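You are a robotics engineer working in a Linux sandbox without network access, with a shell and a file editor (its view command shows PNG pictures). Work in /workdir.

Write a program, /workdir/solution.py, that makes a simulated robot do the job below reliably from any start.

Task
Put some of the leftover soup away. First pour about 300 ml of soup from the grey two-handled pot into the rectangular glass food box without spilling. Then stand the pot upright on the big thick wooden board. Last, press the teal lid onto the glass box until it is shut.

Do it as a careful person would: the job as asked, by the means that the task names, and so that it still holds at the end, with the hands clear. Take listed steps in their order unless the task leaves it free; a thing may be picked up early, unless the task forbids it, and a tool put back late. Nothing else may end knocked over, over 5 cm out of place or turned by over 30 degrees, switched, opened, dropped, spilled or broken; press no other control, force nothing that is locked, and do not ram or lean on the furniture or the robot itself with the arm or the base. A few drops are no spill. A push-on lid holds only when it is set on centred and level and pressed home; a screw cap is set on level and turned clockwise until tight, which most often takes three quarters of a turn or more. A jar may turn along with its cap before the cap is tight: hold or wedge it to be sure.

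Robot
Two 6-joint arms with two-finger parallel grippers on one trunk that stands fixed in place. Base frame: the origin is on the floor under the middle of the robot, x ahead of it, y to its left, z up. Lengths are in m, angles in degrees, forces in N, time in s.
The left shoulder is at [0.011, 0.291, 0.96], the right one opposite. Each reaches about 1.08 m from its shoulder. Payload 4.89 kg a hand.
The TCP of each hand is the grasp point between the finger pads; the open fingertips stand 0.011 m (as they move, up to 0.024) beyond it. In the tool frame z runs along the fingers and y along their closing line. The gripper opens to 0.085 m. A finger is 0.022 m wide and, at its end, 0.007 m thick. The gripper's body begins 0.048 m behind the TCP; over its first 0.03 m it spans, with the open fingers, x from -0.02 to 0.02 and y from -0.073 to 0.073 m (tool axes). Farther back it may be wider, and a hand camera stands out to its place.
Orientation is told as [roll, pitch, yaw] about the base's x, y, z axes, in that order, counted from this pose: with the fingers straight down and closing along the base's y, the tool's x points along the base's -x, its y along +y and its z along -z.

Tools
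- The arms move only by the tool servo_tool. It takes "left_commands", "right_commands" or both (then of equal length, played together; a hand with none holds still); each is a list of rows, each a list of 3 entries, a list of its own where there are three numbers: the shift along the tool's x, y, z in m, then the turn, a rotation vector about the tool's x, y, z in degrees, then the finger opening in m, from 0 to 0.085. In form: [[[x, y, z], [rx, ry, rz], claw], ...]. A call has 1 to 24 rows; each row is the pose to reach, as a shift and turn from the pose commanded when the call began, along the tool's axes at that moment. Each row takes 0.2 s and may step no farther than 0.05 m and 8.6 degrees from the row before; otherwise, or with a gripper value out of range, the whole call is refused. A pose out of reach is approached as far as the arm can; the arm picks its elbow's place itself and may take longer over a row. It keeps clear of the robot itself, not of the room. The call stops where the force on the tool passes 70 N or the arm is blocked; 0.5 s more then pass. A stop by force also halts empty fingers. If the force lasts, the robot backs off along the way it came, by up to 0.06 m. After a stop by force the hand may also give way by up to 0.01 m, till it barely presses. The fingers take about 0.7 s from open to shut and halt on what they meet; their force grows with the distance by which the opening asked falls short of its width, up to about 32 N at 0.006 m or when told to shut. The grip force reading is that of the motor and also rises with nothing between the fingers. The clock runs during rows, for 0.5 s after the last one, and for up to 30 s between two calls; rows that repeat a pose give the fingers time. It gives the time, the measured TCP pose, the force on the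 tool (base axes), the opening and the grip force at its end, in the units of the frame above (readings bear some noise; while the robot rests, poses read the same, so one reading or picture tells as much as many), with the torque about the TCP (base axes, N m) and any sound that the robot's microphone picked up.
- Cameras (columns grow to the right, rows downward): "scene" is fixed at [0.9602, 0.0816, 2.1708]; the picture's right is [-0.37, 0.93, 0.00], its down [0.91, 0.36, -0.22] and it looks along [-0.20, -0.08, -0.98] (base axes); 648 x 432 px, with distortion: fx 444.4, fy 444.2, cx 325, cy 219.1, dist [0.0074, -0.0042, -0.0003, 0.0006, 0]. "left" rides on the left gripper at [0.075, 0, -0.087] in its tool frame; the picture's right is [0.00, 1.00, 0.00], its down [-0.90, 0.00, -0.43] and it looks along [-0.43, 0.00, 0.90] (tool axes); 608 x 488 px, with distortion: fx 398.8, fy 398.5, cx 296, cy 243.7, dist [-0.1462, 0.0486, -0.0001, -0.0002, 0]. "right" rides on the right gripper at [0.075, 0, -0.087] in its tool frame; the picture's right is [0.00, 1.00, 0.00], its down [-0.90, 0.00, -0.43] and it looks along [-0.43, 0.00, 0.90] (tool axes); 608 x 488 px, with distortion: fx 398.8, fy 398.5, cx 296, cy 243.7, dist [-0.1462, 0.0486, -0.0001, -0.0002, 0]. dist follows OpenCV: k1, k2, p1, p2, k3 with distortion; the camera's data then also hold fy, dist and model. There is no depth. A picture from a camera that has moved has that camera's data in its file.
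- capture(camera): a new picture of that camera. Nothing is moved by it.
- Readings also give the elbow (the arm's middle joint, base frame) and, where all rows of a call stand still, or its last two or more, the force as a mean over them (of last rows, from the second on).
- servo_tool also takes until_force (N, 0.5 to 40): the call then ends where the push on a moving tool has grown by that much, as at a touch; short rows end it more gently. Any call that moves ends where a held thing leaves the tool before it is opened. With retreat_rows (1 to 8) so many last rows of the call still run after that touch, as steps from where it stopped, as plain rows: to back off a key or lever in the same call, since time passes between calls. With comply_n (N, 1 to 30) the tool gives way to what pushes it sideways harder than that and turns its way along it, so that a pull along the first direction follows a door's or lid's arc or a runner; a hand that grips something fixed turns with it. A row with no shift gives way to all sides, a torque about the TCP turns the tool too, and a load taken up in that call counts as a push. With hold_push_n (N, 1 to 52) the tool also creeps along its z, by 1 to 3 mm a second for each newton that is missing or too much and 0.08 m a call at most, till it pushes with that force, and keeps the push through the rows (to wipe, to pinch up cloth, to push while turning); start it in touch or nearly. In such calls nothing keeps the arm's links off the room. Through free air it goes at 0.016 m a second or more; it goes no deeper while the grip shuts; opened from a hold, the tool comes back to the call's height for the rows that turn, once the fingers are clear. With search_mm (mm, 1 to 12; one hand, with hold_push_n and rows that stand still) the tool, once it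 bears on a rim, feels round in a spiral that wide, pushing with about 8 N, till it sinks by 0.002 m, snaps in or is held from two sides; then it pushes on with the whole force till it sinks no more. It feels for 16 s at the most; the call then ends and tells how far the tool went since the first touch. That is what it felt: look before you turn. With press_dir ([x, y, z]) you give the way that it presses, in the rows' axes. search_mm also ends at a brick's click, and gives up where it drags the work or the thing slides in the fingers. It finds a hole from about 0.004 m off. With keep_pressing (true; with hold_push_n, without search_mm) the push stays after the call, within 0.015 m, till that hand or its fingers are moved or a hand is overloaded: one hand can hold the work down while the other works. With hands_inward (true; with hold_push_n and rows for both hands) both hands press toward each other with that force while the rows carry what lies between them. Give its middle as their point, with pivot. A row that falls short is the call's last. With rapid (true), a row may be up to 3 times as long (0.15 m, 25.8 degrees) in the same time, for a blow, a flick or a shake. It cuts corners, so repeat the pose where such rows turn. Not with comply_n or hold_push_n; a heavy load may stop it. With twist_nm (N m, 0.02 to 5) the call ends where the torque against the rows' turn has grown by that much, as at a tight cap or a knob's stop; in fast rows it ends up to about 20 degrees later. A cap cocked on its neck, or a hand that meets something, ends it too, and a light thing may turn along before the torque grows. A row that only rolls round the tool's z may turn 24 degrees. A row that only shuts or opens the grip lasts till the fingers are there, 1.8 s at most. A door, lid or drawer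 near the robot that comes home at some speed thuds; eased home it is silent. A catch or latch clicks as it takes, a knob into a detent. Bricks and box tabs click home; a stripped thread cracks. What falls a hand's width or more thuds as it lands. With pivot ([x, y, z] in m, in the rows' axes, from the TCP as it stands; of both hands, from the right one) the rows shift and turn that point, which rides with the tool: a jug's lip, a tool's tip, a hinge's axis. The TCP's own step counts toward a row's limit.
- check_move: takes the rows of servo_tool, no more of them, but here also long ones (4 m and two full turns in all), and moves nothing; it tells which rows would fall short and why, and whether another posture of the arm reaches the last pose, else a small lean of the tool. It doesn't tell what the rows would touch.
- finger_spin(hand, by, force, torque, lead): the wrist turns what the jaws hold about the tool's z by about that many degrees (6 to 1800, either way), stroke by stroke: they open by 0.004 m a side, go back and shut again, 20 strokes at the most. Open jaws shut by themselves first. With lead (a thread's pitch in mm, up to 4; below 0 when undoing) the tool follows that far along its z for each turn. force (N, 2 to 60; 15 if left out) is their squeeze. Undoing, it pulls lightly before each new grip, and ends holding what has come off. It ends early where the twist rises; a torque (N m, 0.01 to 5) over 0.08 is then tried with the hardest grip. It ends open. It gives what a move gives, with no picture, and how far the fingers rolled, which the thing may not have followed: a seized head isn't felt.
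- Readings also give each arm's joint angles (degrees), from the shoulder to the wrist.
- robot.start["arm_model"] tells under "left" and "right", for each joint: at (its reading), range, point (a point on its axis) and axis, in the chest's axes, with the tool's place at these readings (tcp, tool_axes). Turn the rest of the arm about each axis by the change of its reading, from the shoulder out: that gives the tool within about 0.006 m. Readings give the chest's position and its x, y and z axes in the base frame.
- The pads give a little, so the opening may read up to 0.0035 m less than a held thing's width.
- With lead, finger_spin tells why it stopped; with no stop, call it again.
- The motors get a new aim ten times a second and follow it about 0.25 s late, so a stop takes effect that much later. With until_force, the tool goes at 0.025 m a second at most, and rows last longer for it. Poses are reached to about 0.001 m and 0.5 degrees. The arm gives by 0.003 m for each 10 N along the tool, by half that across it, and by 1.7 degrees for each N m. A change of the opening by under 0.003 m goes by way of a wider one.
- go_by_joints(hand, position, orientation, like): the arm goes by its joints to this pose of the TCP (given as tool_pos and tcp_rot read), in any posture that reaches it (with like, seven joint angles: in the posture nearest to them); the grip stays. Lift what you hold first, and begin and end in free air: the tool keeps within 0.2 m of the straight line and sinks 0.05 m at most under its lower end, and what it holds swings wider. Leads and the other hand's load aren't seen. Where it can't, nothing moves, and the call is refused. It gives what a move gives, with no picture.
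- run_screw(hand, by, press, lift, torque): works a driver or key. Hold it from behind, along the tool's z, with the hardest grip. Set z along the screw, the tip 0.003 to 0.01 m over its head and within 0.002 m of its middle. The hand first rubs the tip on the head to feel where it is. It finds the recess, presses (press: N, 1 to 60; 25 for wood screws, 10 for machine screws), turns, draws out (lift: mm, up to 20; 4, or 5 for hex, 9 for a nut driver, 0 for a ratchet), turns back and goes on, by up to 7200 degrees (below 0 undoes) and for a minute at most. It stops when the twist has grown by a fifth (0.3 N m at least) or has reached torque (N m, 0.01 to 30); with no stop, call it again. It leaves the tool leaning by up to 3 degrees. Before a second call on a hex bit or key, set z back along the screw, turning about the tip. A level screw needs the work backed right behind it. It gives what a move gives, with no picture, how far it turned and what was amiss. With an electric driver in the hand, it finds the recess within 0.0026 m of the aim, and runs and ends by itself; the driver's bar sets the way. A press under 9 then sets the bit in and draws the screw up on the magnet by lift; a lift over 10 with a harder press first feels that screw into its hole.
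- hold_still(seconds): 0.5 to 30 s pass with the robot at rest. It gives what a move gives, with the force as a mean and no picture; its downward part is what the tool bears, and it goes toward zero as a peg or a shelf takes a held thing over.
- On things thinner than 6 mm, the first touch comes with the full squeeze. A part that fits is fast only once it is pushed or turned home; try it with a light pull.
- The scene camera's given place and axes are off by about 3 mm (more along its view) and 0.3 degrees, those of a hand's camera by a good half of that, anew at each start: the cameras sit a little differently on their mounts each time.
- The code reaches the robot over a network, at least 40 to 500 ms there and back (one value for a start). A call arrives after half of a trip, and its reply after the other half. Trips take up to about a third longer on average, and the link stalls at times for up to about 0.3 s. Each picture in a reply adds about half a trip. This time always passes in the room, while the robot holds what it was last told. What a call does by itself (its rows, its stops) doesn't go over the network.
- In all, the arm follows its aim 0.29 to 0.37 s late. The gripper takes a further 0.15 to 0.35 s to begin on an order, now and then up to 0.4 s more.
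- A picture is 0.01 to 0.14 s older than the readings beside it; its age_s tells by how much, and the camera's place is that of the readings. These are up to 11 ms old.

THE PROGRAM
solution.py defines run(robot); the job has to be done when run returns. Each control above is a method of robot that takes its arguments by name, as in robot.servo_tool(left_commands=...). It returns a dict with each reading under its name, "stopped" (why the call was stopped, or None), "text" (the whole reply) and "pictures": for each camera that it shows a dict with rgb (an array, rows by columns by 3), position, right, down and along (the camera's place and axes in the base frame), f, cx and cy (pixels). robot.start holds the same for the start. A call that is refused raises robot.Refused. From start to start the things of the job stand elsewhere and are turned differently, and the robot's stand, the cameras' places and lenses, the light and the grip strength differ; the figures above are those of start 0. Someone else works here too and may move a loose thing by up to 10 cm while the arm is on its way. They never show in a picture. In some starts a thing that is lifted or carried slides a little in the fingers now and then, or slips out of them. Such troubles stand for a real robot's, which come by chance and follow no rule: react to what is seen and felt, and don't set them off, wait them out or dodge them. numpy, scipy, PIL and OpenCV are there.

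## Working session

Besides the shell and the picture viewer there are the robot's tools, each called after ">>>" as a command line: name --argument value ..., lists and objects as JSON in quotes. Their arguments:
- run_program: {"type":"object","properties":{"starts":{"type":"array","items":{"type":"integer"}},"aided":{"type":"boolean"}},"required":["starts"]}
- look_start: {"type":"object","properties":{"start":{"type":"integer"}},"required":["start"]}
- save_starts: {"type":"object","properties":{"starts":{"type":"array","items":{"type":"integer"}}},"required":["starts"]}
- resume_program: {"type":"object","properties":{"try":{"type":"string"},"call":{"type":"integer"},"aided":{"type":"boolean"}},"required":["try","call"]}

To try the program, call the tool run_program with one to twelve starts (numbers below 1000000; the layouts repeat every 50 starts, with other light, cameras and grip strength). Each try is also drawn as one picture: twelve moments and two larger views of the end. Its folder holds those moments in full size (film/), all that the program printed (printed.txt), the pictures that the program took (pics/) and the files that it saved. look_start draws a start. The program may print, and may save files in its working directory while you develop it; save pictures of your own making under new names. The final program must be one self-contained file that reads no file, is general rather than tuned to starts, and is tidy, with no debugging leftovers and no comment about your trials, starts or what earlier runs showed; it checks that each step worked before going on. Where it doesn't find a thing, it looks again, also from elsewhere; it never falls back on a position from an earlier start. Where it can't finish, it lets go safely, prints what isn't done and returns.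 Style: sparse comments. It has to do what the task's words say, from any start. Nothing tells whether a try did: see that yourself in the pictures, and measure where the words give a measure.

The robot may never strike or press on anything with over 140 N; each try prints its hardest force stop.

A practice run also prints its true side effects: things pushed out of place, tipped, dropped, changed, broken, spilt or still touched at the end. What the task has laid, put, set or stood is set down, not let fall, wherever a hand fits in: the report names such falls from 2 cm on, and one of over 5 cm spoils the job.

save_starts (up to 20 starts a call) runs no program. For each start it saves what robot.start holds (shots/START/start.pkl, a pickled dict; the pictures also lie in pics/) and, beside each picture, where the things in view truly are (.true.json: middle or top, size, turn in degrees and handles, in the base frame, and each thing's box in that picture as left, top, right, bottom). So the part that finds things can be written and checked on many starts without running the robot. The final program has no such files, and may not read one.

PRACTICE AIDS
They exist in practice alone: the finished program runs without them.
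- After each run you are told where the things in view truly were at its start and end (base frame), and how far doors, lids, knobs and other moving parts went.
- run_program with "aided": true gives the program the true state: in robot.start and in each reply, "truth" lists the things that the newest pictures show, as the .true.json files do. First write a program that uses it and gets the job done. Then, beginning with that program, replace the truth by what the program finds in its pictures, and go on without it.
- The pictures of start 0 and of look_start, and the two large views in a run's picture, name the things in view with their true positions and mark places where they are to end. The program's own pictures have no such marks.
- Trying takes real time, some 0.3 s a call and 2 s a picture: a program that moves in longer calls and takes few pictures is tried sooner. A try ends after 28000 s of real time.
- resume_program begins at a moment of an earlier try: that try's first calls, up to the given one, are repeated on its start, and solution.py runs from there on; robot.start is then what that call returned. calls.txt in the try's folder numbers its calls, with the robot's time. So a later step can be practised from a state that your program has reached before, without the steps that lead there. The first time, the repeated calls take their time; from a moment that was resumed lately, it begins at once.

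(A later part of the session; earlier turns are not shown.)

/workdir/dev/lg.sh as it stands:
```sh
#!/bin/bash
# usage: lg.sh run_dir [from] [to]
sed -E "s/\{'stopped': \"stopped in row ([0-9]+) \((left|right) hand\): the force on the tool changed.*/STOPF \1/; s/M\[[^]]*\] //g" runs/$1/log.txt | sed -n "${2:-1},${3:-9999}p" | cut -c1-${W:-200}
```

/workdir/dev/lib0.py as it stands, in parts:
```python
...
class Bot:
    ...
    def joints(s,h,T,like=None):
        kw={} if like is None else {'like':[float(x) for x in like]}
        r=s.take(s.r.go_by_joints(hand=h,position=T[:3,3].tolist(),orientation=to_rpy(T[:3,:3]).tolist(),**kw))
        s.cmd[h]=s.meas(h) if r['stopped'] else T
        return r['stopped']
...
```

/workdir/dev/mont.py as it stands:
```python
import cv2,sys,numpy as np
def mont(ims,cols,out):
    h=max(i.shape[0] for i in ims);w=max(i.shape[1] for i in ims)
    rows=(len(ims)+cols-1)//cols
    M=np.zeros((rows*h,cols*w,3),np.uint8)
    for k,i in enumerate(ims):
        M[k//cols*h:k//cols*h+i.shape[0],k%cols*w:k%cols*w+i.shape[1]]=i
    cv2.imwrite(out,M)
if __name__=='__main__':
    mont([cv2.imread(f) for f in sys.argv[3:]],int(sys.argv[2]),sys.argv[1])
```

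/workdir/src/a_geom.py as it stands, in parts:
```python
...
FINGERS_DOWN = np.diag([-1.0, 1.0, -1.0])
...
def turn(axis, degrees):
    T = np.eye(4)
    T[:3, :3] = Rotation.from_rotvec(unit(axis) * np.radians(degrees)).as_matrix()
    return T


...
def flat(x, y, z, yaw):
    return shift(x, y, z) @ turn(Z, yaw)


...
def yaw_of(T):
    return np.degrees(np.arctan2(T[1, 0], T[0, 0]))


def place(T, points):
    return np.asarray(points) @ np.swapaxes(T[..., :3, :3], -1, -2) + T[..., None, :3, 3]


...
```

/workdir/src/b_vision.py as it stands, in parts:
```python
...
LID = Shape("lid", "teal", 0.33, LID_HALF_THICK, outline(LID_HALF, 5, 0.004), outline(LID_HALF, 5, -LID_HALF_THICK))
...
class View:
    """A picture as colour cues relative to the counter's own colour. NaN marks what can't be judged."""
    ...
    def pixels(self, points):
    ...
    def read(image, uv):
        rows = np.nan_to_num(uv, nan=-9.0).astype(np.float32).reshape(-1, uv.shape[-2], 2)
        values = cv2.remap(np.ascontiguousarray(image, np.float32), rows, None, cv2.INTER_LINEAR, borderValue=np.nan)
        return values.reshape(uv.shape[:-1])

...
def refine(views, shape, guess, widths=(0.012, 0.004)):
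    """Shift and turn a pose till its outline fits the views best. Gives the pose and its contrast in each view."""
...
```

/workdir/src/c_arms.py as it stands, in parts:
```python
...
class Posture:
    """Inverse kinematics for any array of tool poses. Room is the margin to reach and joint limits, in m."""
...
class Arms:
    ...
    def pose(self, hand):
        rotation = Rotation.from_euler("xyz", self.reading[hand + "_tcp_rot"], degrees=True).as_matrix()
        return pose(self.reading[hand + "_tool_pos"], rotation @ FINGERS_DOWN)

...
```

View /workdir/runs/016_start16/film.png

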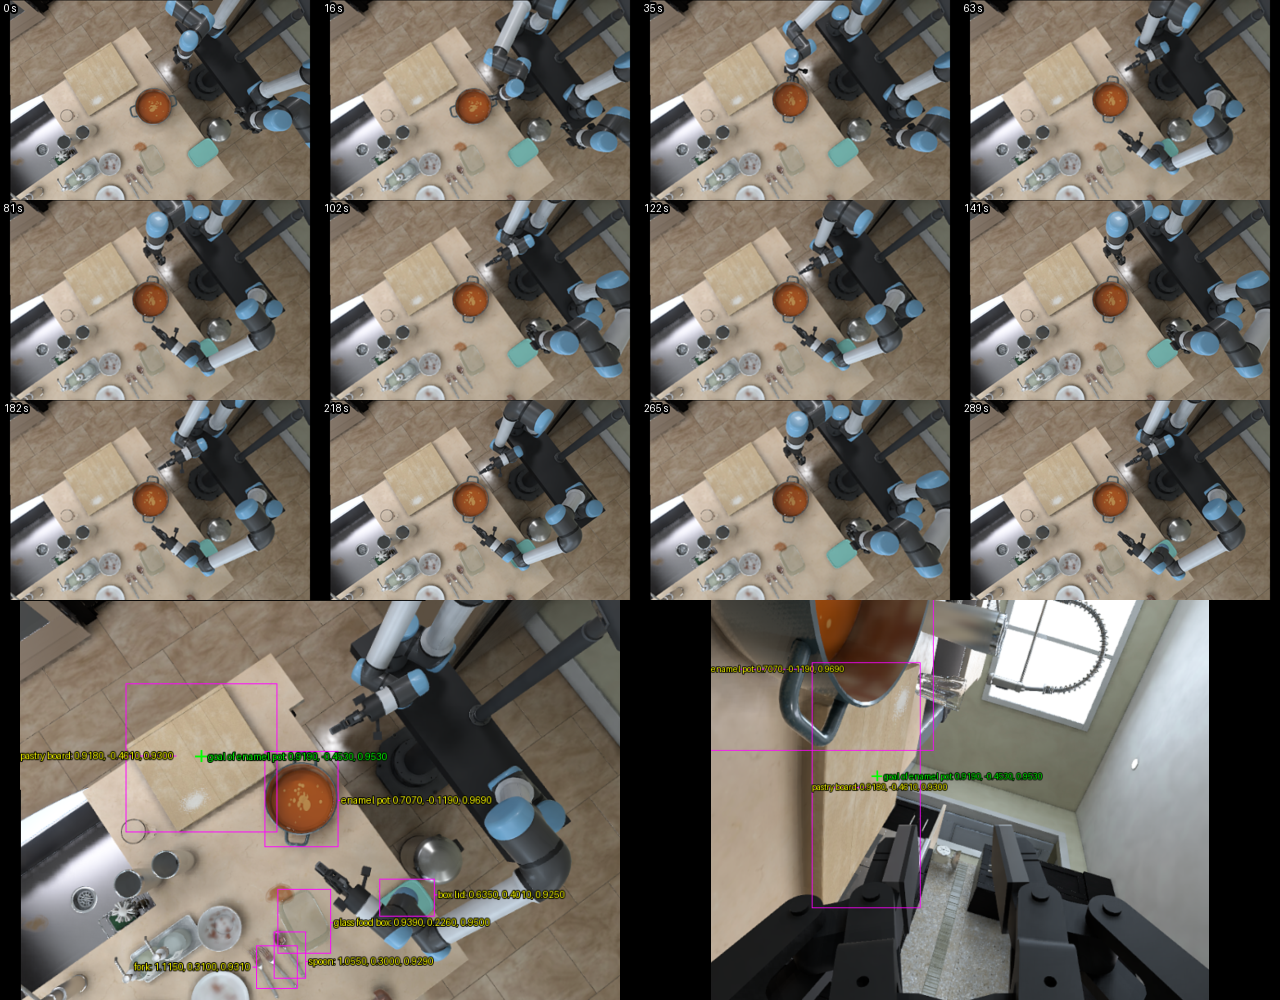

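```bash
cd /workdir && W=330 dev/lg.sh 016_start16 28 62; echo; W=260 dev/lg.sh 016_start12 | grep -n -B12 -A12 "survey" | sed -n 90,150p
```

```text
  43.8   #19 servo r [0.5702, -0.2501, 1.35] [-0.2, -5.1, 0.0] F[0.3, 0.1, -0.8] w0.0851/0 
  43.8    TRUTH enamel pot [0.707, -0.119, 0.969] -131.0 tilt 0 [0.92, 1.018]
  43.8   spot pot (0.7050 -0.1172 1.0080 138.7) err -2.0 1.8 -0.3 [0.2  0.59]
  43.8   spot glass box (0.9373 0.2270 0.9790 81.9) err -1.7 1.0 -1.1 [0.28 0.15 0.24]
  43.8   spot board (0.9115 -0.4565 0.9450 -1.3) err -6.5 4.5 1.7 [0.06 0.09 0.24]
  43.8 > grasp
  50.8   #23 servo l [0.7912, 0.0608, 1.1382] [-80.1, -13.8, 12.7] F[0.8, 0.8, 0.1] w0.0297/0 
  56.0   #24 servo r [0.5391, -0.2258, 1.1379] [79.8, -13.8, -94.8] F[-0.4, 0.1, -0.1] w0.0296/0 
  59.4   #25 servo l [0.791, 0.0612, 1.0456] [-80.4, -15.3, 12.8] F[0.1, -0.1, 0.2] w0.0297/0 r [0.5382, -0.2259, 1.0186] [79.8, -13.8, -94.8] F[0.2, 0.3, 1.1] w0.0296/0 {'stopped': 'stopped in row 7 (left hand): the arm was blocked (forearm on something outside); the commanded pose is now the measured one', 'hardest press of ba
  59.4 > let_go
  60.5   #26 servo l [0.791, 0.0613, 1.0455] [-80.5, -15.3, 12.8] F[0.04, 0.22, 0.16] w0.0297/0 r [0.5382, -0.2258, 1.0186] [79.8, -13.8, -94.8] F[0.06, -0.09, -0.02] w0.0296/0 {'hardest press of base, trunk or arm so far': '43 N', 'stops so far': 1}
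  62.5   #27 servo l [0.7786, 0.1087, 1.0541] [-80.5, -15.3, 12.8] F[-0.5, -0.9, 0.1] w0.0297/0 r [0.4892, -0.2201, 1.0278] [79.8, -13.8, -94.8] F[-0.3, -0.3, 0.7] w0.0296/0 {'hardest press of base, trunk or arm so far': '43 N', 'stops so far': 1}
  64.2   #28 servo l [0.7791, 0.1086, 1.1638] [-80.4, -15.3, 12.8] F[-0.8, 0.9, -0.3] w0.0297/0 r [0.4896, -0.2198, 1.1366] [79.7, -13.8, -94.8] F[0.6, 0.1, 0.2] w0.0296/0 {'hardest press of base, trunk or arm so far': '43 N', 'stops so far': 1}
  64.2 < grasp False
  64.2 > survey
  68.2   #29 servo l [0.5696, 0.2502, 1.3499] [0.1, -5.1, 0.0] F[-0.2, -0.2, -0.2] w0.0852/0 {'hardest press of base, trunk or arm so far': '43 N', 'stops so far': 1}
  73.4   #30 servo r [0.5702, -0.2503, 1.3498] [-0.1, -5.0, 0.2] F[0.4, -0.8, 0.8] w0.0846/0 {'hardest press of base, trunk or arm so far': '43 N', 'stops so far': 1}
  73.4   spot pot (0.7050 -0.1172 1.0080 138.7) err -2.0 1.8 -0.3 [0.2  0.59]
  73.4   spot glass box (0.9373 0.2273 0.9790 82.9) err -1.7 1.3 -0.1 [0.28 0.15 0.24]
  73.4   spot board (0.9115 -0.4560 0.9450 -1.2) err -6.5 5.0 1.8 [0.07 0.08 0.24]
  73.4 > grasp
  80.6   #34 servo l [0.7911, 0.0616, 1.1375] [-79.7, -14.0, 12.5] F[-1.0, -0.5, 0.6] w0.0298/0 {'hardest press of base, trunk or arm so far': '43 N', 'stops so far': 1}
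  85.8   #35 servo r [0.5387, -0.225, 1.138] [80.1, -14.0, -95.1] F[-0.5, 1.1, -0.4] w0.0302/0 {'hardest press of base, trunk or arm so far': '43 N', 'stops so far': 1}
  89.0   #36 servo l [0.7911, 0.0611, 1.0299] [-80.3, -14.7, 12.7] F[0.1, 0.1, 0.9] w0.0298/0 r [0.5382, -0.2251, 1.0179] [80.1, -14.0, -95.2] F[0.3, -0.1, -0.2] w0.0302/0 {'hardest press of base, trunk or arm so far': '43 N', 'stops so far': 1}
  89.0 > is_still_there
  89.0    TRUTH box lid [0.621, 0.401, 0.925] -180.0 tilt 0 [0.92, 0.93]
  89.0   spot pot (0.7050 -0.1170 1.0080 -41.2) err -2.0 2.0 -0.2 [0.05 0.02 0.62]
  89.0 < is_still_there True
  92.2   #40 servo l [0.7932, 0.0614, 1.041] [-80.4, -14.7, 12.9] F[-0.2, -0.7, -0.2] w0.0298/0 r [0.5411, -0.2248, 1.0167] [80.1, -14.0, -95.1] F[0.0, -0.3, 0.1] w0.0302/0 {'stopped': 'stopped in row 3 (left hand): the arm was blocked (forearm on something outside); the commanded pose is now the measured one', 'hardest press of
  92.2 > let_go
  94.2   #41 servo l [0.7931, 0.0613, 1.0414] [-80.4, -14.7, 12.9] F[0.23, -0.04, -0.09] w0.0298/0 r [0.54, -0.2255, 1.0168] [80.1, -14.0, -95.1] F[-0.03, -0.05, -0.09] w0.0302/0 {'hardest press of base, trunk or arm so far': '43 N', 'stops so far': 2}
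  96.2   #42 servo l [0.7797, 0.1088, 1.0496] [-80.4, -14.7, 12.9] F[0.3, -0.5, -0.6] w0.0298/0 r [0.4916, -0.219, 1.0259] [80.1, -14.0, -95.1] F[-0.4, -0.2, -0.2] w0.0302/0 {'hardest press of base, trunk or arm so far': '43 N', 'stops so far': 2}
  97.8   #43 servo l [0.7798, 0.1083, 1.1588] [-80.3, -14.7, 12.9] F[-0.3, 0.6, -0.4] w0.0298/0 r [0.4914, -0.2194, 1.1362] [80.0, -14.0, -95.2] F[-0.2, -0.2, 0.3] w0.0302/0 {'hardest press of base, trunk or arm so far': '43 N', 'stops so far': 2}
  97.8 < grasp False
  97.8 > survey

122- 191.3   spot glass box (0.7688 0.1943 0.9790 43.4) err -2.2 0.3 0.4 [0.5]
123- 191.3   spot lid None  
124- 195.1   #100 servo l [0.6766, 0.2626, 1.2134] [-0.2, 2.7, -14.4] F[0.1, -0.6, 0.3] w0.0852/0 
125- 195.1   spot lid (0.6165 0.4485 0.9250 -0.2) err -3.5 -1.5 -0.2 [0.44 0.29]
126- 198.8   #103 servo l [0.596, 0.449, 1.1294] [0.1, 2.9, 2.9] F[-0.4, -0.4, -0.7] w0.0852/0 
127- 198.8   spot lid (0.6188 0.4490 0.9250 0.1) err -1.2 -1.0 0.1 [0.74]
128: 198.8 < survey False
129- 198.8 > pick (-0.1023 0.0354 0.0000 -135.0) False
130- 204.5   #105 servo l [0.4812, 0.4847, 1.0629] [-89.8, 0.3, 45.1] F[0.7, 0.6, 0.5] w0.0296/0 
131- 206.8   #106 servo l [0.4816, 0.4847, 0.8731] [-89.9, 0.3, 45.0] F[0.4, 0.0, -0.3] w0.0296/0 
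132- 206.8   spot lid (0.6198 0.4480 0.9250 -0.1) err -0.2 -2.0 -0.1 [0.65]
133- 210.1   #108 servo l [0.515, 0.4844, 0.8736] [-89.8, 0.3, 45.0] F[0.5, 0.9, 0.4] w0.0296/0 
134- 211.5   #109 servo l [0.5149, 0.4845, 0.8736] [-89.8, 0.3, 45.1] F[-0.19, 0.15, 0.3] w0.0000/22 
135- 213.2   #110 servo l [0.5149, 0.4845, 0.8736] [-89.8, 0.3, 45.1] F[0.19, -0.03, -0.21] w0.0300/0 
136- 215.4   #111 servo l [0.4798, 0.4849, 0.8722] [-89.8, 0.3, 45.1] F[-0.9, 0.3, -0.8] w0.0300/0 
137- 217.6   #112 servo l [0.4818, 0.4843, 1.0617] [-89.6, 0.2, 45.1] F[0.1, 0.3, 0.6] w0.0300/0 
138- 217.6 < pick False
139: 217.6 > survey
140- 222.7   #113 servo l [0.727, 0.2081, 1.1795] [-0.2, -2.3, -17.7] F[-0.4, -0.6, -0.9] w0.0852/0 
141- 222.7   spot glass box (0.7690 0.1940 0.9790 43.4) err -2.0 0.0 0.4 [0.5]
142- 222.7   spot lid None  
143- 226.4   #116 servo l [0.6778, 0.2616, 1.211] [-0.2, 2.6, -14.6] F[-0.3, -1.2, -1.2] w0.0852/0 
144- 226.4   spot lid (0.6168 0.4488 0.9250 179.2) err -3.2 -1.2 -0.8 [0.43 0.29]
145- 230.1   #119 servo l [0.5958, 0.4495, 1.1304] [0.0, 2.7, 2.8] F[0.4, 1.1, 0.0] w0.0852/0 
146- 230.1   spot lid (0.6188 0.4488 0.9250 179.9) err -1.2 -1.2 -0.1 [0.74]
147: 230.1 < survey False
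148- 230.1 > pick (-0.1023 0.0354 0.0000 -135.0) False
149- 235.9   #121 servo l [0.4823, 0.4857, 1.0631] [-89.7, 0.1, 44.7] F[-0.2, -0.1, 0.2] w0.0298/0 
150- 238.1   #122 servo l [0.481, 0.4849, 0.8735] [-89.9, 0.2, 44.6] F[-1.0, -0.5, 0.7] w0.0298/0 
151- 238.1   spot lid (0.6200 0.4475 0.9250 -0.3) err 0.0 -2.5 -0.3 [0.65]
152- 241.5   #124 servo l [0.5154, 0.4849, 0.8734] [-89.7, 0.1, 44.6] F[-0.1, -0.5, -0.3] w0.0298/0 
153- 243.2   #125 servo l [0.5154, 0.485, 0.8734] [-89.7, 0.1, 44.7] F[0.15, 0.04, 0.07] w0.0000/22 
154- 244.8   #126 servo l [0.5154, 0.485, 0.8734] [-89.7, 0.1, 44.7] F[-0.04, -0.06, 0.27] w0.0300/0 
155- 246.8   #127 servo l [0.4816, 0.485, 0.8723] [-89.7, 0.1, 44.7] F[-0.4, 0.0, 0.3] w0.0300/0 
156- 249.1   #128 servo l [0.4827, 0.4855, 1.0623] [-89.6, 0.2, 44.9] F[-0.3, -0.3, -0.3] w0.0300/0 
157- 249.1 < pick False
158: 249.1 > survey
159- 254.1   #129 servo l [0.728, 0.2069, 1.1793] [0.1, -2.1, -17.9] F[0.1, -0.2, 0.2] w0.0853/0 
160- 254.1   spot glass box (0.7688 0.1945 0.9790 43.6) err -2.2 0.5 0.6 [0.51]
161- 254.1   spot lid None  
162- 258.0   #132 servo l [0.6779, 0.2619, 1.2117] [0.0, 2.8, -14.5] F[0.5, -0.8, -0.5] w0.0853/0 
163- 258.0   spot lid (0.6168 0.4478 0.9250 -0.6) err -3.2 -2.2 -0.6 [0.42 0.3 ]
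164- 261.8   #135 servo l [0.5937, 0.4468, 1.1292] [-0.3, 2.7, 2.5] F[-1.0, -0.6, 0.0] w0.0853/0 
165- 261.8   spot lid (0.6188 0.4490 0.9250 0.1) err -1.2 -1.0 0.1 [0.74]
166: 261.8 < survey False
167- 261.8 > pick (-0.1023 0.0354 0.0000 -135.0) False
168- 267.6   #137 servo l [0.4816, 0.4856, 1.0627] [-89.7, 0.3, 45.1] F[-0.3, 0.5, -0.5] w0.0302/0 
169- 270.0   #138 servo l [0.4799, 0.4862, 0.872] [-89.8, 0.3, 45.0] F[-0.3, 0.8, -0.7] w0.0302/0 
170- 270.0   spot lid (0.6198 0.4478 0.9250 -0.1) err -0.2 -2.2 -0.1 [0.65]
171- 273.4   #140 servo l [0.5151, 0.4844, 0.8724] [-89.7, 0.4, 45.0] F[0.2, -0.1, 0.4] w0.0302/0 
172- 275.1   #141 servo l [0.515, 0.4845, 0.8724] [-89.7, 0.3, 45.0] F[-0.06, 0.09, -0.13] w0.0000/22 
173- 276.5   #142 servo l [0.515, 0.4845, 0.8724] [-89.7, 0.3, 45.0] F[-0.01, 0.17, -0.05] w0.0299/0 
174- 278.6   #143 servo l [0.4806, 0.4851, 0.8729] [-89.7, 0.3, 45.1] F[0.6, -0.5, -0.5] w0.0299/0 
175- 280.8   #144 servo l [0.4814, 0.4837, 1.0625] [-89.6, 0.3, 45.1] F[0.0, 0.6, 0.7] w0.0299/0 
176- 280.8 < pick False
177- 280.8 end, real 679 s
```

```bash
cd /workdir && W=420 dev/lg.sh 016_start12 | grep -n "REFUSED\|stopped\|reach\|STOPF\|heard\|^ *[0-9.]* [<>]" | head -50; W=300 dev/lg.sh 016_start12 | sed -n 84,104p; grep -l "stopped': 'stopped\|hardest" runs/016*/log.txt; grep -c REFUSED runs/016*/log.txt;  grep -c "out of reach" runs/016*/log.txt
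```

```text
5:   0.0 > survey
12:   4.8 > drag right
16:  17.0 > is_still_there
18:  17.0 < is_still_there True
26:  38.1 > survey
33:  43.2 > grasp
37:  55.8 > is_still_there
39:  55.8 < is_still_there True
42:  62.2 < grasp True
43:  62.2 > pour
46:  65.9 > hover_over_box
50:  72.0 > stand_on_board
55:  82.1 > set_down
56:  86.5   #42 servo l [0.8429, -0.251, 1.0282] [-58.2, -12.4, 28.6] F[-0.9, -0.2, -14.1] w0.0114/28 r [0.8977, -0.5636, 1.0291] [58.0, -12.2, -8.5] F[-0.6, -0.5, -14.3] w0.0117/28 STOPF 14
74: 108.1 > let_go
77: 114.2   #62 servo l [0.8165, -0.2155, 1.1059] [-58.3, -12.4, 28.7] F[1.0, -0.8, 0.6] w0.0303/0 r [0.8867, -0.6027, 1.0873] [57.9, -11.6, -9.1] F[-0.1, -0.3, 0.8] w0.0299/0 {'right hand out of reach, approached as far as the arm can': 'row 2 (row 2: joint 3 at its end (1 is at the shoulder); short by 0.02 m and 0.0 degrees)'}
80: 122.2   #65 servo r [0.8857, -0.6027, 1.0949] [57.8, -11.8, -9.3] F[-0.3, 0.0, 0.1] w0.0299/0 {'right hand out of reach, approached as far as the arm can': 'row 1 (row 1: joint 3 at its end (1 is at the shoulder); short by 0.01 m and 0.0 degrees)'}
83: 127.0 > shut
84: 127.0 > survey
90: 135.9 < survey False
91: 135.9 > pick (-0.1023 0.0354 0.0000 -135.0) False
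100: 154.8 < pick False
101: 154.8 > survey
109: 167.3 < survey False
110: 167.3 > pick (-0.1023 0.0354 0.0000 -135.0) False
119: 186.3 < pick False
120: 186.3 > survey
128: 198.8 < survey False
129: 198.8 > pick (-0.1023 0.0354 0.0000 -135.0) False
138: 217.6 < pick False
139: 217.6 > survey
147: 230.1 < survey False
148: 230.1 > pick (-0.1023 0.0354 0.0000 -135.0) False
157: 249.1 < pick False
158: 249.1 > survey
166: 261.8 < survey False
167: 261.8 > pick (-0.1023 0.0354 0.0000 -135.0) False
176: 280.8 < pick False
 127.0 > survey
 130.8   #68 servo l [0.7272, 0.2076, 1.1798] [0.1, -2.2, -17.7] F[0.4, 0.1, 0.1] w0.0852/0 
 130.8   spot glass box (0.7690 0.1943 0.9790 43.1) err -2.0 0.3 0.1 [0.5]
 130.8   spot lid (0.6168 0.4505 0.9250 -0.8) err -3.2 0.5 -0.8 [0.2  0.34]
 135.9   #71 servo l [0.5947, 0.4506, 1.1295] [-0.1, 2.9, 2.8] F[0.3, 0.1, 0.1] w0.0852/0 
 135.9   spot lid (0.6188 0.4490 0.9250 0.0) err -1.2 -1.0 0.0 [0.73]
 135.9 < survey False
 135.9 > pick (-0.1023 0.0354 0.0000 -135.0) False
 141.7   #73 servo l [0.4819, 0.4859, 1.0629] [-89.8, 0.3, 45.1] F[-0.5, -0.8, 0.1] w0.0297/0 
 143.9   #74 servo l [0.4798, 0.4862, 0.8728] [-89.9, 0.3, 45.0] F[0.3, 0.4, 0.5] w0.0297/0 
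 143.9   spot lid (0.6200 0.4480 0.9250 -0.1) err 0.0 -2.0 -0.1 [0.65]
 147.2   #76 servo l [0.5164, 0.4857, 0.873] [-89.8, 0.3, 45.0] F[0.2, 0.7, -0.7] w0.0297/0 
 148.9   #77 servo l [0.5163, 0.4857, 0.873] [-89.8, 0.3, 45.1] F[-0.1, 0.01, 0.21] w0.0000/23 
 150.5   #78 servo l [0.5163, 0.4857, 0.873] [-89.8, 0.3, 45.1] F[0.02, -0.01, 0.02] w0.0301/0 
 152.5   #79 servo l [0.4803, 0.4859, 0.8729] [-89.8, 0.3, 45.1] F[-0.2, -0.3, 0.1] w0.0301/0 
 154.8   #80 servo l [0.4826, 0.4858, 1.0626] [-89.7, 0.2, 45.1] F[0.2, -0.7, -0.2] w0.0301/0 
 154.8 < pick False
 154.8 > survey
 159.8   #81 servo l [0.7277, 0.2079, 1.1796] [-0.1, -2.0, -17.8] F[-0.6, -0.2, 0.0] w0.0852/0 
 159.8   spot glass box (0.7688 0.1945 0.9790 43.4) err -2.2 0.5 0.4 [0.51]
 159.8   spot lid None  
runs/016_start16/log.txt
runs/016_start3/log.txt
runs/016_start6/log.txt
runs/016_start8/log.txt
runs/016_start0/log.txt:0
runs/016_start10/log.txt:0
runs/016_start11/log.txt:3
runs/016_start12/log.txt:0
runs/016_start16/log.txt:0
runs/016_start17/log.txt:0
runs/016_start19/log.txt:2
runs/016_start3/log.txt:1
runs/016_start6/log.txt:0
runs/016_start7/log.txt:0
runs/016_start8/log.txt:0
runs/016_start9/log.txt:2
runs/016_start0/log.txt:0
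runs/016_start10/log.txt:0
runs/016_start11/log.txt:0
runs/016_start12/log.txt:2
runs/016_start16/log.txt:0
runs/016_start17/log.txt:0
runs/016_start19/log.txt:1
runs/016_start3/log.txt:0
runs/016_start6/log.txt:0
runs/016_start7/log.txt:0
runs/016_start8/log.txt:0
runs/016_start9/log.txt:0
```

```bash
cd /workdir && for s in 3 6 8; do echo == $s; n=$(grep -n -m1 "stopped': 'stopped\|hardest" runs/016_start$s/log.txt | cut -d: -f1); W=480 dev/lg.sh 016_start$s $((n-3)) $((n+1)); done; for s in 3 9 19; do echo == $s; grep -B2 -A2 "REFUSED\|out of reach" runs/016_start$s/log.txt | cut -c1-330; done
```

```text
== 3
  64.5   spot pot (0.6868 -0.1227 1.0080 137.9) err -2.2 1.3 -0.1 [0.06 0.05 0.6 ]
  64.5 < is_still_there True
  70.7   #29 servo l [0.7888, -0.0013, 1.0133] [-75.2, -20.6, 10.6] F[-0.1, 0.4, 0.5] w0.0296/0 r [0.5775, -0.237, 1.0093] [75.2, -20.2, -94.2] F[1.0, -0.2, -0.6] w0.0299/0 
  72.6   #30 servo l [0.79, -0.0011, 1.0104] [-75.0, -20.3, 10.8] F[2.19, 2.93, -3.58] w0.0121/21 r [0.5775, -0.2374, 1.0076] [74.9, -19.9, -94.3] F[-0.01, 0.45, 0.1] w0.0121/21 {'hardest press of base, trunk or arm so far': '37 N'}
  72.6 < grasp True
== 6
 219.4   #107 servo l [0.8567, 0.1652, 1.0115] [0.1, -10.1, 10.2] F[0.4, 0.3, 1.1] w0.0000/18 STOPF 9
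 219.4 < touch True
 223.2   #108 servo l [0.8563, 0.1653, 1.0104] [-0.4, -10.9, 10.3] F[-0.5, -0.04, 29.31] w0.0000/15 
 229.6   #109 servo l [0.8587, 0.1686, 1.008] [-0.1, -9.2, 10.3] F[-0.02, -0.83, 13.17] w0.0000/15 {'stopped': 'stopped in row 14 (left hand): it sank and bears again, or is held from two sides; the commanded pose is now the measured one', 'the left tool went since the first touch': [0.0022, 0.0034, -0.0023], 'heard': 'snap', 'stopped in row 14 (left hand)': 'it sank and bears again, or is held f
 229.6 > lift_off
== 8
 200.5   #96 servo l [0.7458, 0.2246, 1.0126] [0.1, -0.1, 78.9] F[0.0, -0.2, 1.1] w0.0002/18 STOPF 9
 200.5 < touch True
 204.3   #97 servo l [0.7467, 0.2246, 1.0115] [-0.8, 0.0, 78.9] F[-3.12, 0.53, 29.73] w0.0002/18 
 210.1   #98 servo l [0.7452, 0.2269, 1.0067] [-0.3, 0.2, 79.0] F[-0.27, -0.09, 12.97] w0.0002/18 {'stopped': 'stopped in row 14 (left hand): it sank and bears again, or is held from two sides; the commanded pose is now the measured one', 'the left tool went since the first touch': [-0.0016, 0.0024, -0.0048], 'heard': 'snap', 'stopped in row 14 (left hand)': 'it sank and bears again, or is held 
 210.1 > lift_off
== 3
 220.6   spot glass box (0.9220 0.2015 0.9790 67.0) err 1.0 2.5 -0.0 [0.27]
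 220.6 > bring (0.8457 0.1267 1.0813 -77.9) True
 220.6   REFUSED go_by_joints it found no way there; nothing moved
 226.9   #97 go_by l [0.7157, 0.2432, 1.0743] [-86.5, 5.4, 102.0] F[1.0, -0.1, 0.3] M[0.02, 0.01, -0.01] w0.0097/21 {'hardest press of base, trunk or arm so far': '38 N'}
 229.4   #98 servo l [0.8446, 0.1263, 1.0816] [-86.5, 5.4, 101.9] F[-0.6, -0.7, -0.3] M[-0.01, 0.02, 0.02] w0.0097/21 {'hardest press of base, trunk or arm so far': '38 N'}
== 9
 160.4   spot glass box (0.8175 0.2028 0.9790 72.7) err 1.5 0.8 0.7 [0.32]
 160.4 > bring (0.7506 0.1257 1.0807 -72.2) True
 160.4   REFUSED go_by_joints it found no way there; nothing moved
 160.4   REFUSED go_by_joints it found no way there; nothing moved
 164.8   #95 go_by l [0.5888, 0.3464, 1.0697] [-86.3, 5.1, 107.6] F[0.2, -0.5, -0.2] M[0.0, -0.02, 0.03] w0.0095/25 
 167.5   #96 servo l [0.7495, 0.1256, 1.0816] [-86.3, 5.1, 107.6] F[0.0, -0.1, -0.3] M[-0.01, -0.01, -0.01] w0.0095/25 
== 19
  35.4   #15 servo r [0.8708, -0.2028, 1.0122] [10.2, -0.1, -19.8] F[-1.07, -0.46, -0.35] M[-0.01, 0.0, 0.01] w0.0306/0 
  37.3   #16 servo r [0.87, -0.202, 1.0523] [10.2, -0.1, -19.8] F[-0.5, -0.6, -0.6] M[0.0, 0.01, 0.01] w0.0306/0 
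  39.0   #17 servo r [0.868, -0.2039, 1.1476] [10.2, -0.2, -19.9] F[-0.5, -0.7, -0.1] M[0.02, 0.0, -0.02] w0.0301/0 {'right hand out of reach, approached as far as the arm can': 'row 4 (row 4: joint 3 at its end (1 is at the shoulder); short by 0.012 m and 0.0 degrees)'}
  39.0 > survey
  41.5   #18 servo l [0.5707, 0.2492, 1.3497] [0.1, -5.0, -0.1] F[-1.0, -0.2, 0.3] M[0.01, 0.03, -0.05] w0.0853/0 
--
  45.1 > drag right
  50.7   #23 servo l [0.3999, 0.3606, 1.2687] [-0.1, -0.1, -0.2] F[-0.6, 0.6, 0.2] M[0.01, 0.04, -0.01] w0.0853/0 
  50.7   REFUSED go_by_joints it found no way there; nothing moved
  50.7 > survey
  53.5   #25 servo l [0.5711, 0.2496, 1.3502] [0.2, -4.9, -0.1] F[-0.4, -0.8, 0.4] M[0.02, 0.02, -0.02] w0.0853/0 
--
  54.9 > drag right
  60.6   #30 servo l [0.3999, 0.3601, 1.2706] [-0.2, -0.2, -0.2] F[-0.8, 0.6, -0.2] M[0.03, 0.01, -0.02] w0.0853/0 
  60.6   REFUSED go_by_joints it found no way there; nothing moved
  60.6 > survey
  63.6   #32 servo l [0.5694, 0.25, 1.3497] [0.0, -4.8, -0.1] F[-0.3, 0.0, 0.5] M[-0.01, 0.01, 0.0] w0.0853/0 
```

```bash
cd /workdir && cat > /tmp/e.py <<'E'
exec(open('dev/tp.py').read().split("if __name__")[0])
def P(p,r): return pose(p,Rotation.from_euler('xyz',r,degrees=True).as_matrix()@FINGERS_DOWN)
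for n,T in (('16a',P([0.791,0.0612,1.0456],[-80.4,-15.3,12.8])),('16b',P([0.7911,0.0611,1.0299],[-80.3,-14.7,12.7])),('16goal',P([0.7911,0.0611,1.018],[-79.7,-14,12.5])),('3',P([0.7888,-0.0013,1.0133],[-75.2,-20.6,10.6])),('3goal',P([0.79,-0.0011,1.008],[-75.0,-20.3,10.8]))):
    p=Posture('left',T);print(n,p.angles.round(0),p.room.round(3));print(p.joints.round(3).tolist())
E
python3 /tmp/e.py; for s in 6 8; do W=150 dev/lg.sh 016_start$s | grep -A22 "> lay" | grep -v "bring"; done
```

```text
16a [ -0.  47.  83. 187.  17.  43.] 0.038
[[0.371, 0.423, 1.25], [0.673, 0.425, 1.0], [0.674, 0.291, 1.0], [0.728, 0.292, 1.085], [0.791, 0.061, 1.046]]
16b [ -0.  48.  83. 188.  17.  43.] 0.038
[[0.377, 0.423, 1.243], [0.673, 0.425, 0.986], [0.674, 0.291, 0.986], [0.729, 0.292, 1.069], [0.791, 0.061, 1.03]]
16goal [ -0.  49.  83. 187.  18.  42.] 0.038
[[0.379, 0.423, 1.24], [0.671, 0.425, 0.978], [0.672, 0.291, 0.978], [0.729, 0.291, 1.06], [0.791, 0.061, 1.018]]
3 [  5.  49.  81. 185.  25.  37.] 0.068
[[0.38, 0.391, 1.239], [0.68, 0.363, 0.989], [0.668, 0.23, 0.989], [0.724, 0.225, 1.071], [0.789, -0.001, 1.013]]
3goal [  5.  49.  81. 185.  25.  37.] 0.07
[[0.382, 0.39, 1.236], [0.681, 0.363, 0.984], [0.668, 0.23, 0.984], [0.725, 0.224, 1.067], [0.79, -0.001, 1.008]]
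 183.2 > lay (-0.1026 -0.0087 0.0000 100.0)
 183.2    TRUTH box lid [0.669, 0.4, 1.062] -180.0 tilt 1 [1.054, 1.069]
 183.2   spot glass box (0.8608 0.1655 0.9790 -170.6) err -1.2 -2.5 -0.6 [0.32]
 183.2    TRUTH box lid [0.669, 0.4, 1.062] -180.0 tilt 2 [1.054, 1.069]
 188.2   #92 servo l [0.767, 0.1404, 1.0807] [84.1, 1.3, -70.9] F[-0.2, 0.9, 0.3] w0.0095/25 
 188.2    TRUTH box lid [0.867, 0.168, 1.067] -171.0 tilt 8 [1.048, 1.086]
 191.5   #95 servo l [0.7682, 0.1409, 1.0153] [83.7, 1.3, -70.8] F[0.7, -1.0, -0.1] w0.0095/24 
 191.5    TRUTH box lid [0.868, 0.169, 1.0] -171.0 tilt 9 [0.98, 1.021]
 191.5   spot lid (0.8659 0.1627 1.0008 8.0) err -2.1 -6.3 -1.0 [0.6]
 194.0   #97 servo l [0.7705, 0.143, 1.0163] [83.9, 0.8, -69.2] F[-0.8, -0.1, 0.9] w0.0095/25 
 196.4   #98 servo l [0.7699, 0.1426, 1.001] [84.7, 0.4, -69.1] F[-0.4, -0.5, 2.7] w0.0095/24 
 198.4   #99 servo l [0.7653, 0.1418, 1.0011] [84.6, 0.5, -69.0] F[1.0, 0.4, 2.5] w0.0095/24 
 200.0   #100 servo l [0.765, 0.1416, 1.0013] [84.2, 1.0, -69.0] F[0.05, 0.26, 3.61] w0.0202/0 
 203.2   #101 servo l [0.7247, 0.1352, 1.0] [84.1, 1.0, -69.0] F[0.7, 0.7, 0.2] w0.0202/0 
 205.4   #102 servo l [0.7253, 0.1353, 1.1699] [83.9, 1.1, -69.2] F[0.1, 0.8, 0.4] w0.0202/0 
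 205.4 > survey
 211.0   #103 go_by l [0.7974, 0.1868, 1.2288] [-0.1, -7.6, -17.7] F[0.0, -0.1, 0.1] w0.0202/0 
 211.0    TRUTH box lid [0.861, 0.172, 0.981] -169.0 tilt 3 [0.973, 0.989]
 211.0 < survey True
 211.0 > press
 211.0 > touch (0.8564 0.1658 1.0076 -169.8) 0.000
 214.9   #105 servo l [0.8552, 0.1655, 1.1283] [0.1, -10.1, 10.2] F[0.2, 0.3, 0.0] w0.0000/18 
 164.2 > lay (-0.1036 -0.0211 0.0000 115.0)
 164.2    TRUTH box lid [0.618, 0.402, 1.062] -180.0 tilt 1 [1.054, 1.069]
 164.2   spot glass box (0.7478 0.2230 0.9790 -10.5) err -0.2 -2.0 0.5 [0.31]
 168.0   #81 servo l [0.6493, 0.2185, 1.0801] [84.3, 2.8, -75.6] F[0.0, 0.0, 0.2] w0.0091/28 
 168.0    TRUTH box lid [0.755, 0.223, 1.066] 170.0 tilt 8 [1.047, 1.085]
 168.0    TRUTH box lid [0.755, 0.224, 1.066] 170.0 tilt 8 [1.047, 1.085]
 171.1   #84 servo l [0.6498, 0.2193, 1.0148] [84.3, 2.8, -75.6] F[0.6, -0.4, -0.1] w0.0091/27 
 171.1    TRUTH box lid [0.755, 0.224, 1.001] 170.0 tilt 8 [0.981, 1.02]
 171.1   spot lid (0.7533 0.2210 1.0004 -13.7) err -1.7 -3.0 -3.7 [0.62]
 173.3   #86 servo l [0.6506, 0.2148, 1.0165] [84.5, 2.4, -72.3] F[-0.4, -0.2, -0.1] w0.0091/28 
 175.7   #87 servo l [0.6509, 0.214, 1.0014] [84.8, 1.8, -72.1] F[0.4, -0.4, 3.0] w0.0091/28 
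 177.6   #88 servo l [0.6452, 0.2155, 1.0018] [84.7, 1.9, -72.1] F[1.0, -0.2, 2.0] w0.0091/28 
 179.2   #89 servo l [0.6448, 0.2153, 1.0019] [84.5, 2.3, -72.1] F[-0.19, -0.11, 3.15] w0.0200/0 
 182.3   #90 servo l [0.6047, 0.223, 1.0015] [84.4, 2.4, -72.1] F[0.0, -0.5, -0.5] w0.0206/0 
 184.4   #91 servo l [0.6052, 0.2217, 1.1735] [84.2, 2.4, -72.3] F[0.1, 0.1, 0.3] w0.0199/0 
 184.4 > survey
 189.9   #92 go_by l [0.7246, 0.2304, 1.2368] [-0.1, 2.5, -15.9] F[-0.6, -0.2, 0.4] w0.0199/0 
 189.9    TRUTH box lid [0.749, 0.225, 0.984] 172.0 tilt 0 [0.978, 0.989]
 189.9 < survey True
 189.9 > press
 189.9 > touch (0.7458 0.2243 1.0080 -101.1) 0.000
 196.1   #94 servo l [0.7452, 0.2238, 1.1278] [0.1, -0.1, 78.9] F[0.3, -0.1, -0.6] w0.0002/21 
```

```bash
cd /workdir && cat > dev/ov.py <<'E'
import sys,glob; sys.path.insert(0,'dev')
exec(open('dev/tp.py').read().split("if __name__")[0])
from mont import mont
def crop(v,c,half=0.15,curves=(),cue=None,n=400):
    uv=v.pixels(np.array(c)[None])[0];r=half*v.picture['f']/np.linalg.norm(v.eye-c);k=n/(2*r)
    M=np.array([[k,0,n/2-k*uv[0]],[0,k,n/2-k*uv[1]]])
    src=v.picture['rgb'][...,::-1] if cue is None else np.dstack([np.nan_to_num(v.cues[cue],nan=.5)*255]+2*[np.nan_to_num(v.cues[cue])*255]).astype(np.uint8)
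    im=cv2.warpAffine(src,M,(n,n),flags=cv2.INTER_CUBIC)
    for c,col in curves:
        for p in v.pixels(c)[::2]:
            if np.isfinite(p).all(): cv2.circle(im,tuple(np.round(M@[*p,1]).astype(int)),1,col,-1)
    return im
def load(f):
    d=pickle.load(open(f,'rb'));return View(d['pic']),d['truth']
E
cat > /tmp/f.py <<'E'
exec(open('dev/ov.py').read())
ims=[]
for f in ('016_start6/c096_scene','016_start8/c085_scene'):
    v,t=load('runs/'+f+'.pkl');t=t['box lid'];T=flat(*t['centre'],(t['yaw']+90)%180-90)@turn(Y,8)
    F,q=refine([v],LID,T);print(F[:3,3]-T[:3,3],yaw_of(F)-yaw_of(T),q)
    for cue in (None,'teal'): ims.append(crop(v,T[:3,3],curves=[(place(F,LID.top),(0,0,255)),(place(T,LID.top),(0,255,255))],cue=cue))
for f in ('016_start6/c093_left','016_start8/c082_left','016_start9/c097_left','016_start17/c*_left'):
    g=sorted(glob.glob('runs/'+f+'.pkl'));v,t=load(g[-1] if '*' not in f else g[-2]);ims.append(cv2.resize(v.picture['rgb'][...,::-1],(400,321)))
mont(ims,4,'dev/m.png')
E
python3 /tmp/f.py
```

```text
[-0.00925  0.002    0.     ] -0.13970588340348122 [0.6315703]
[-0.00425  0.00175  0.     ] -1.7763568394002505e-15 [0.60950536]
```

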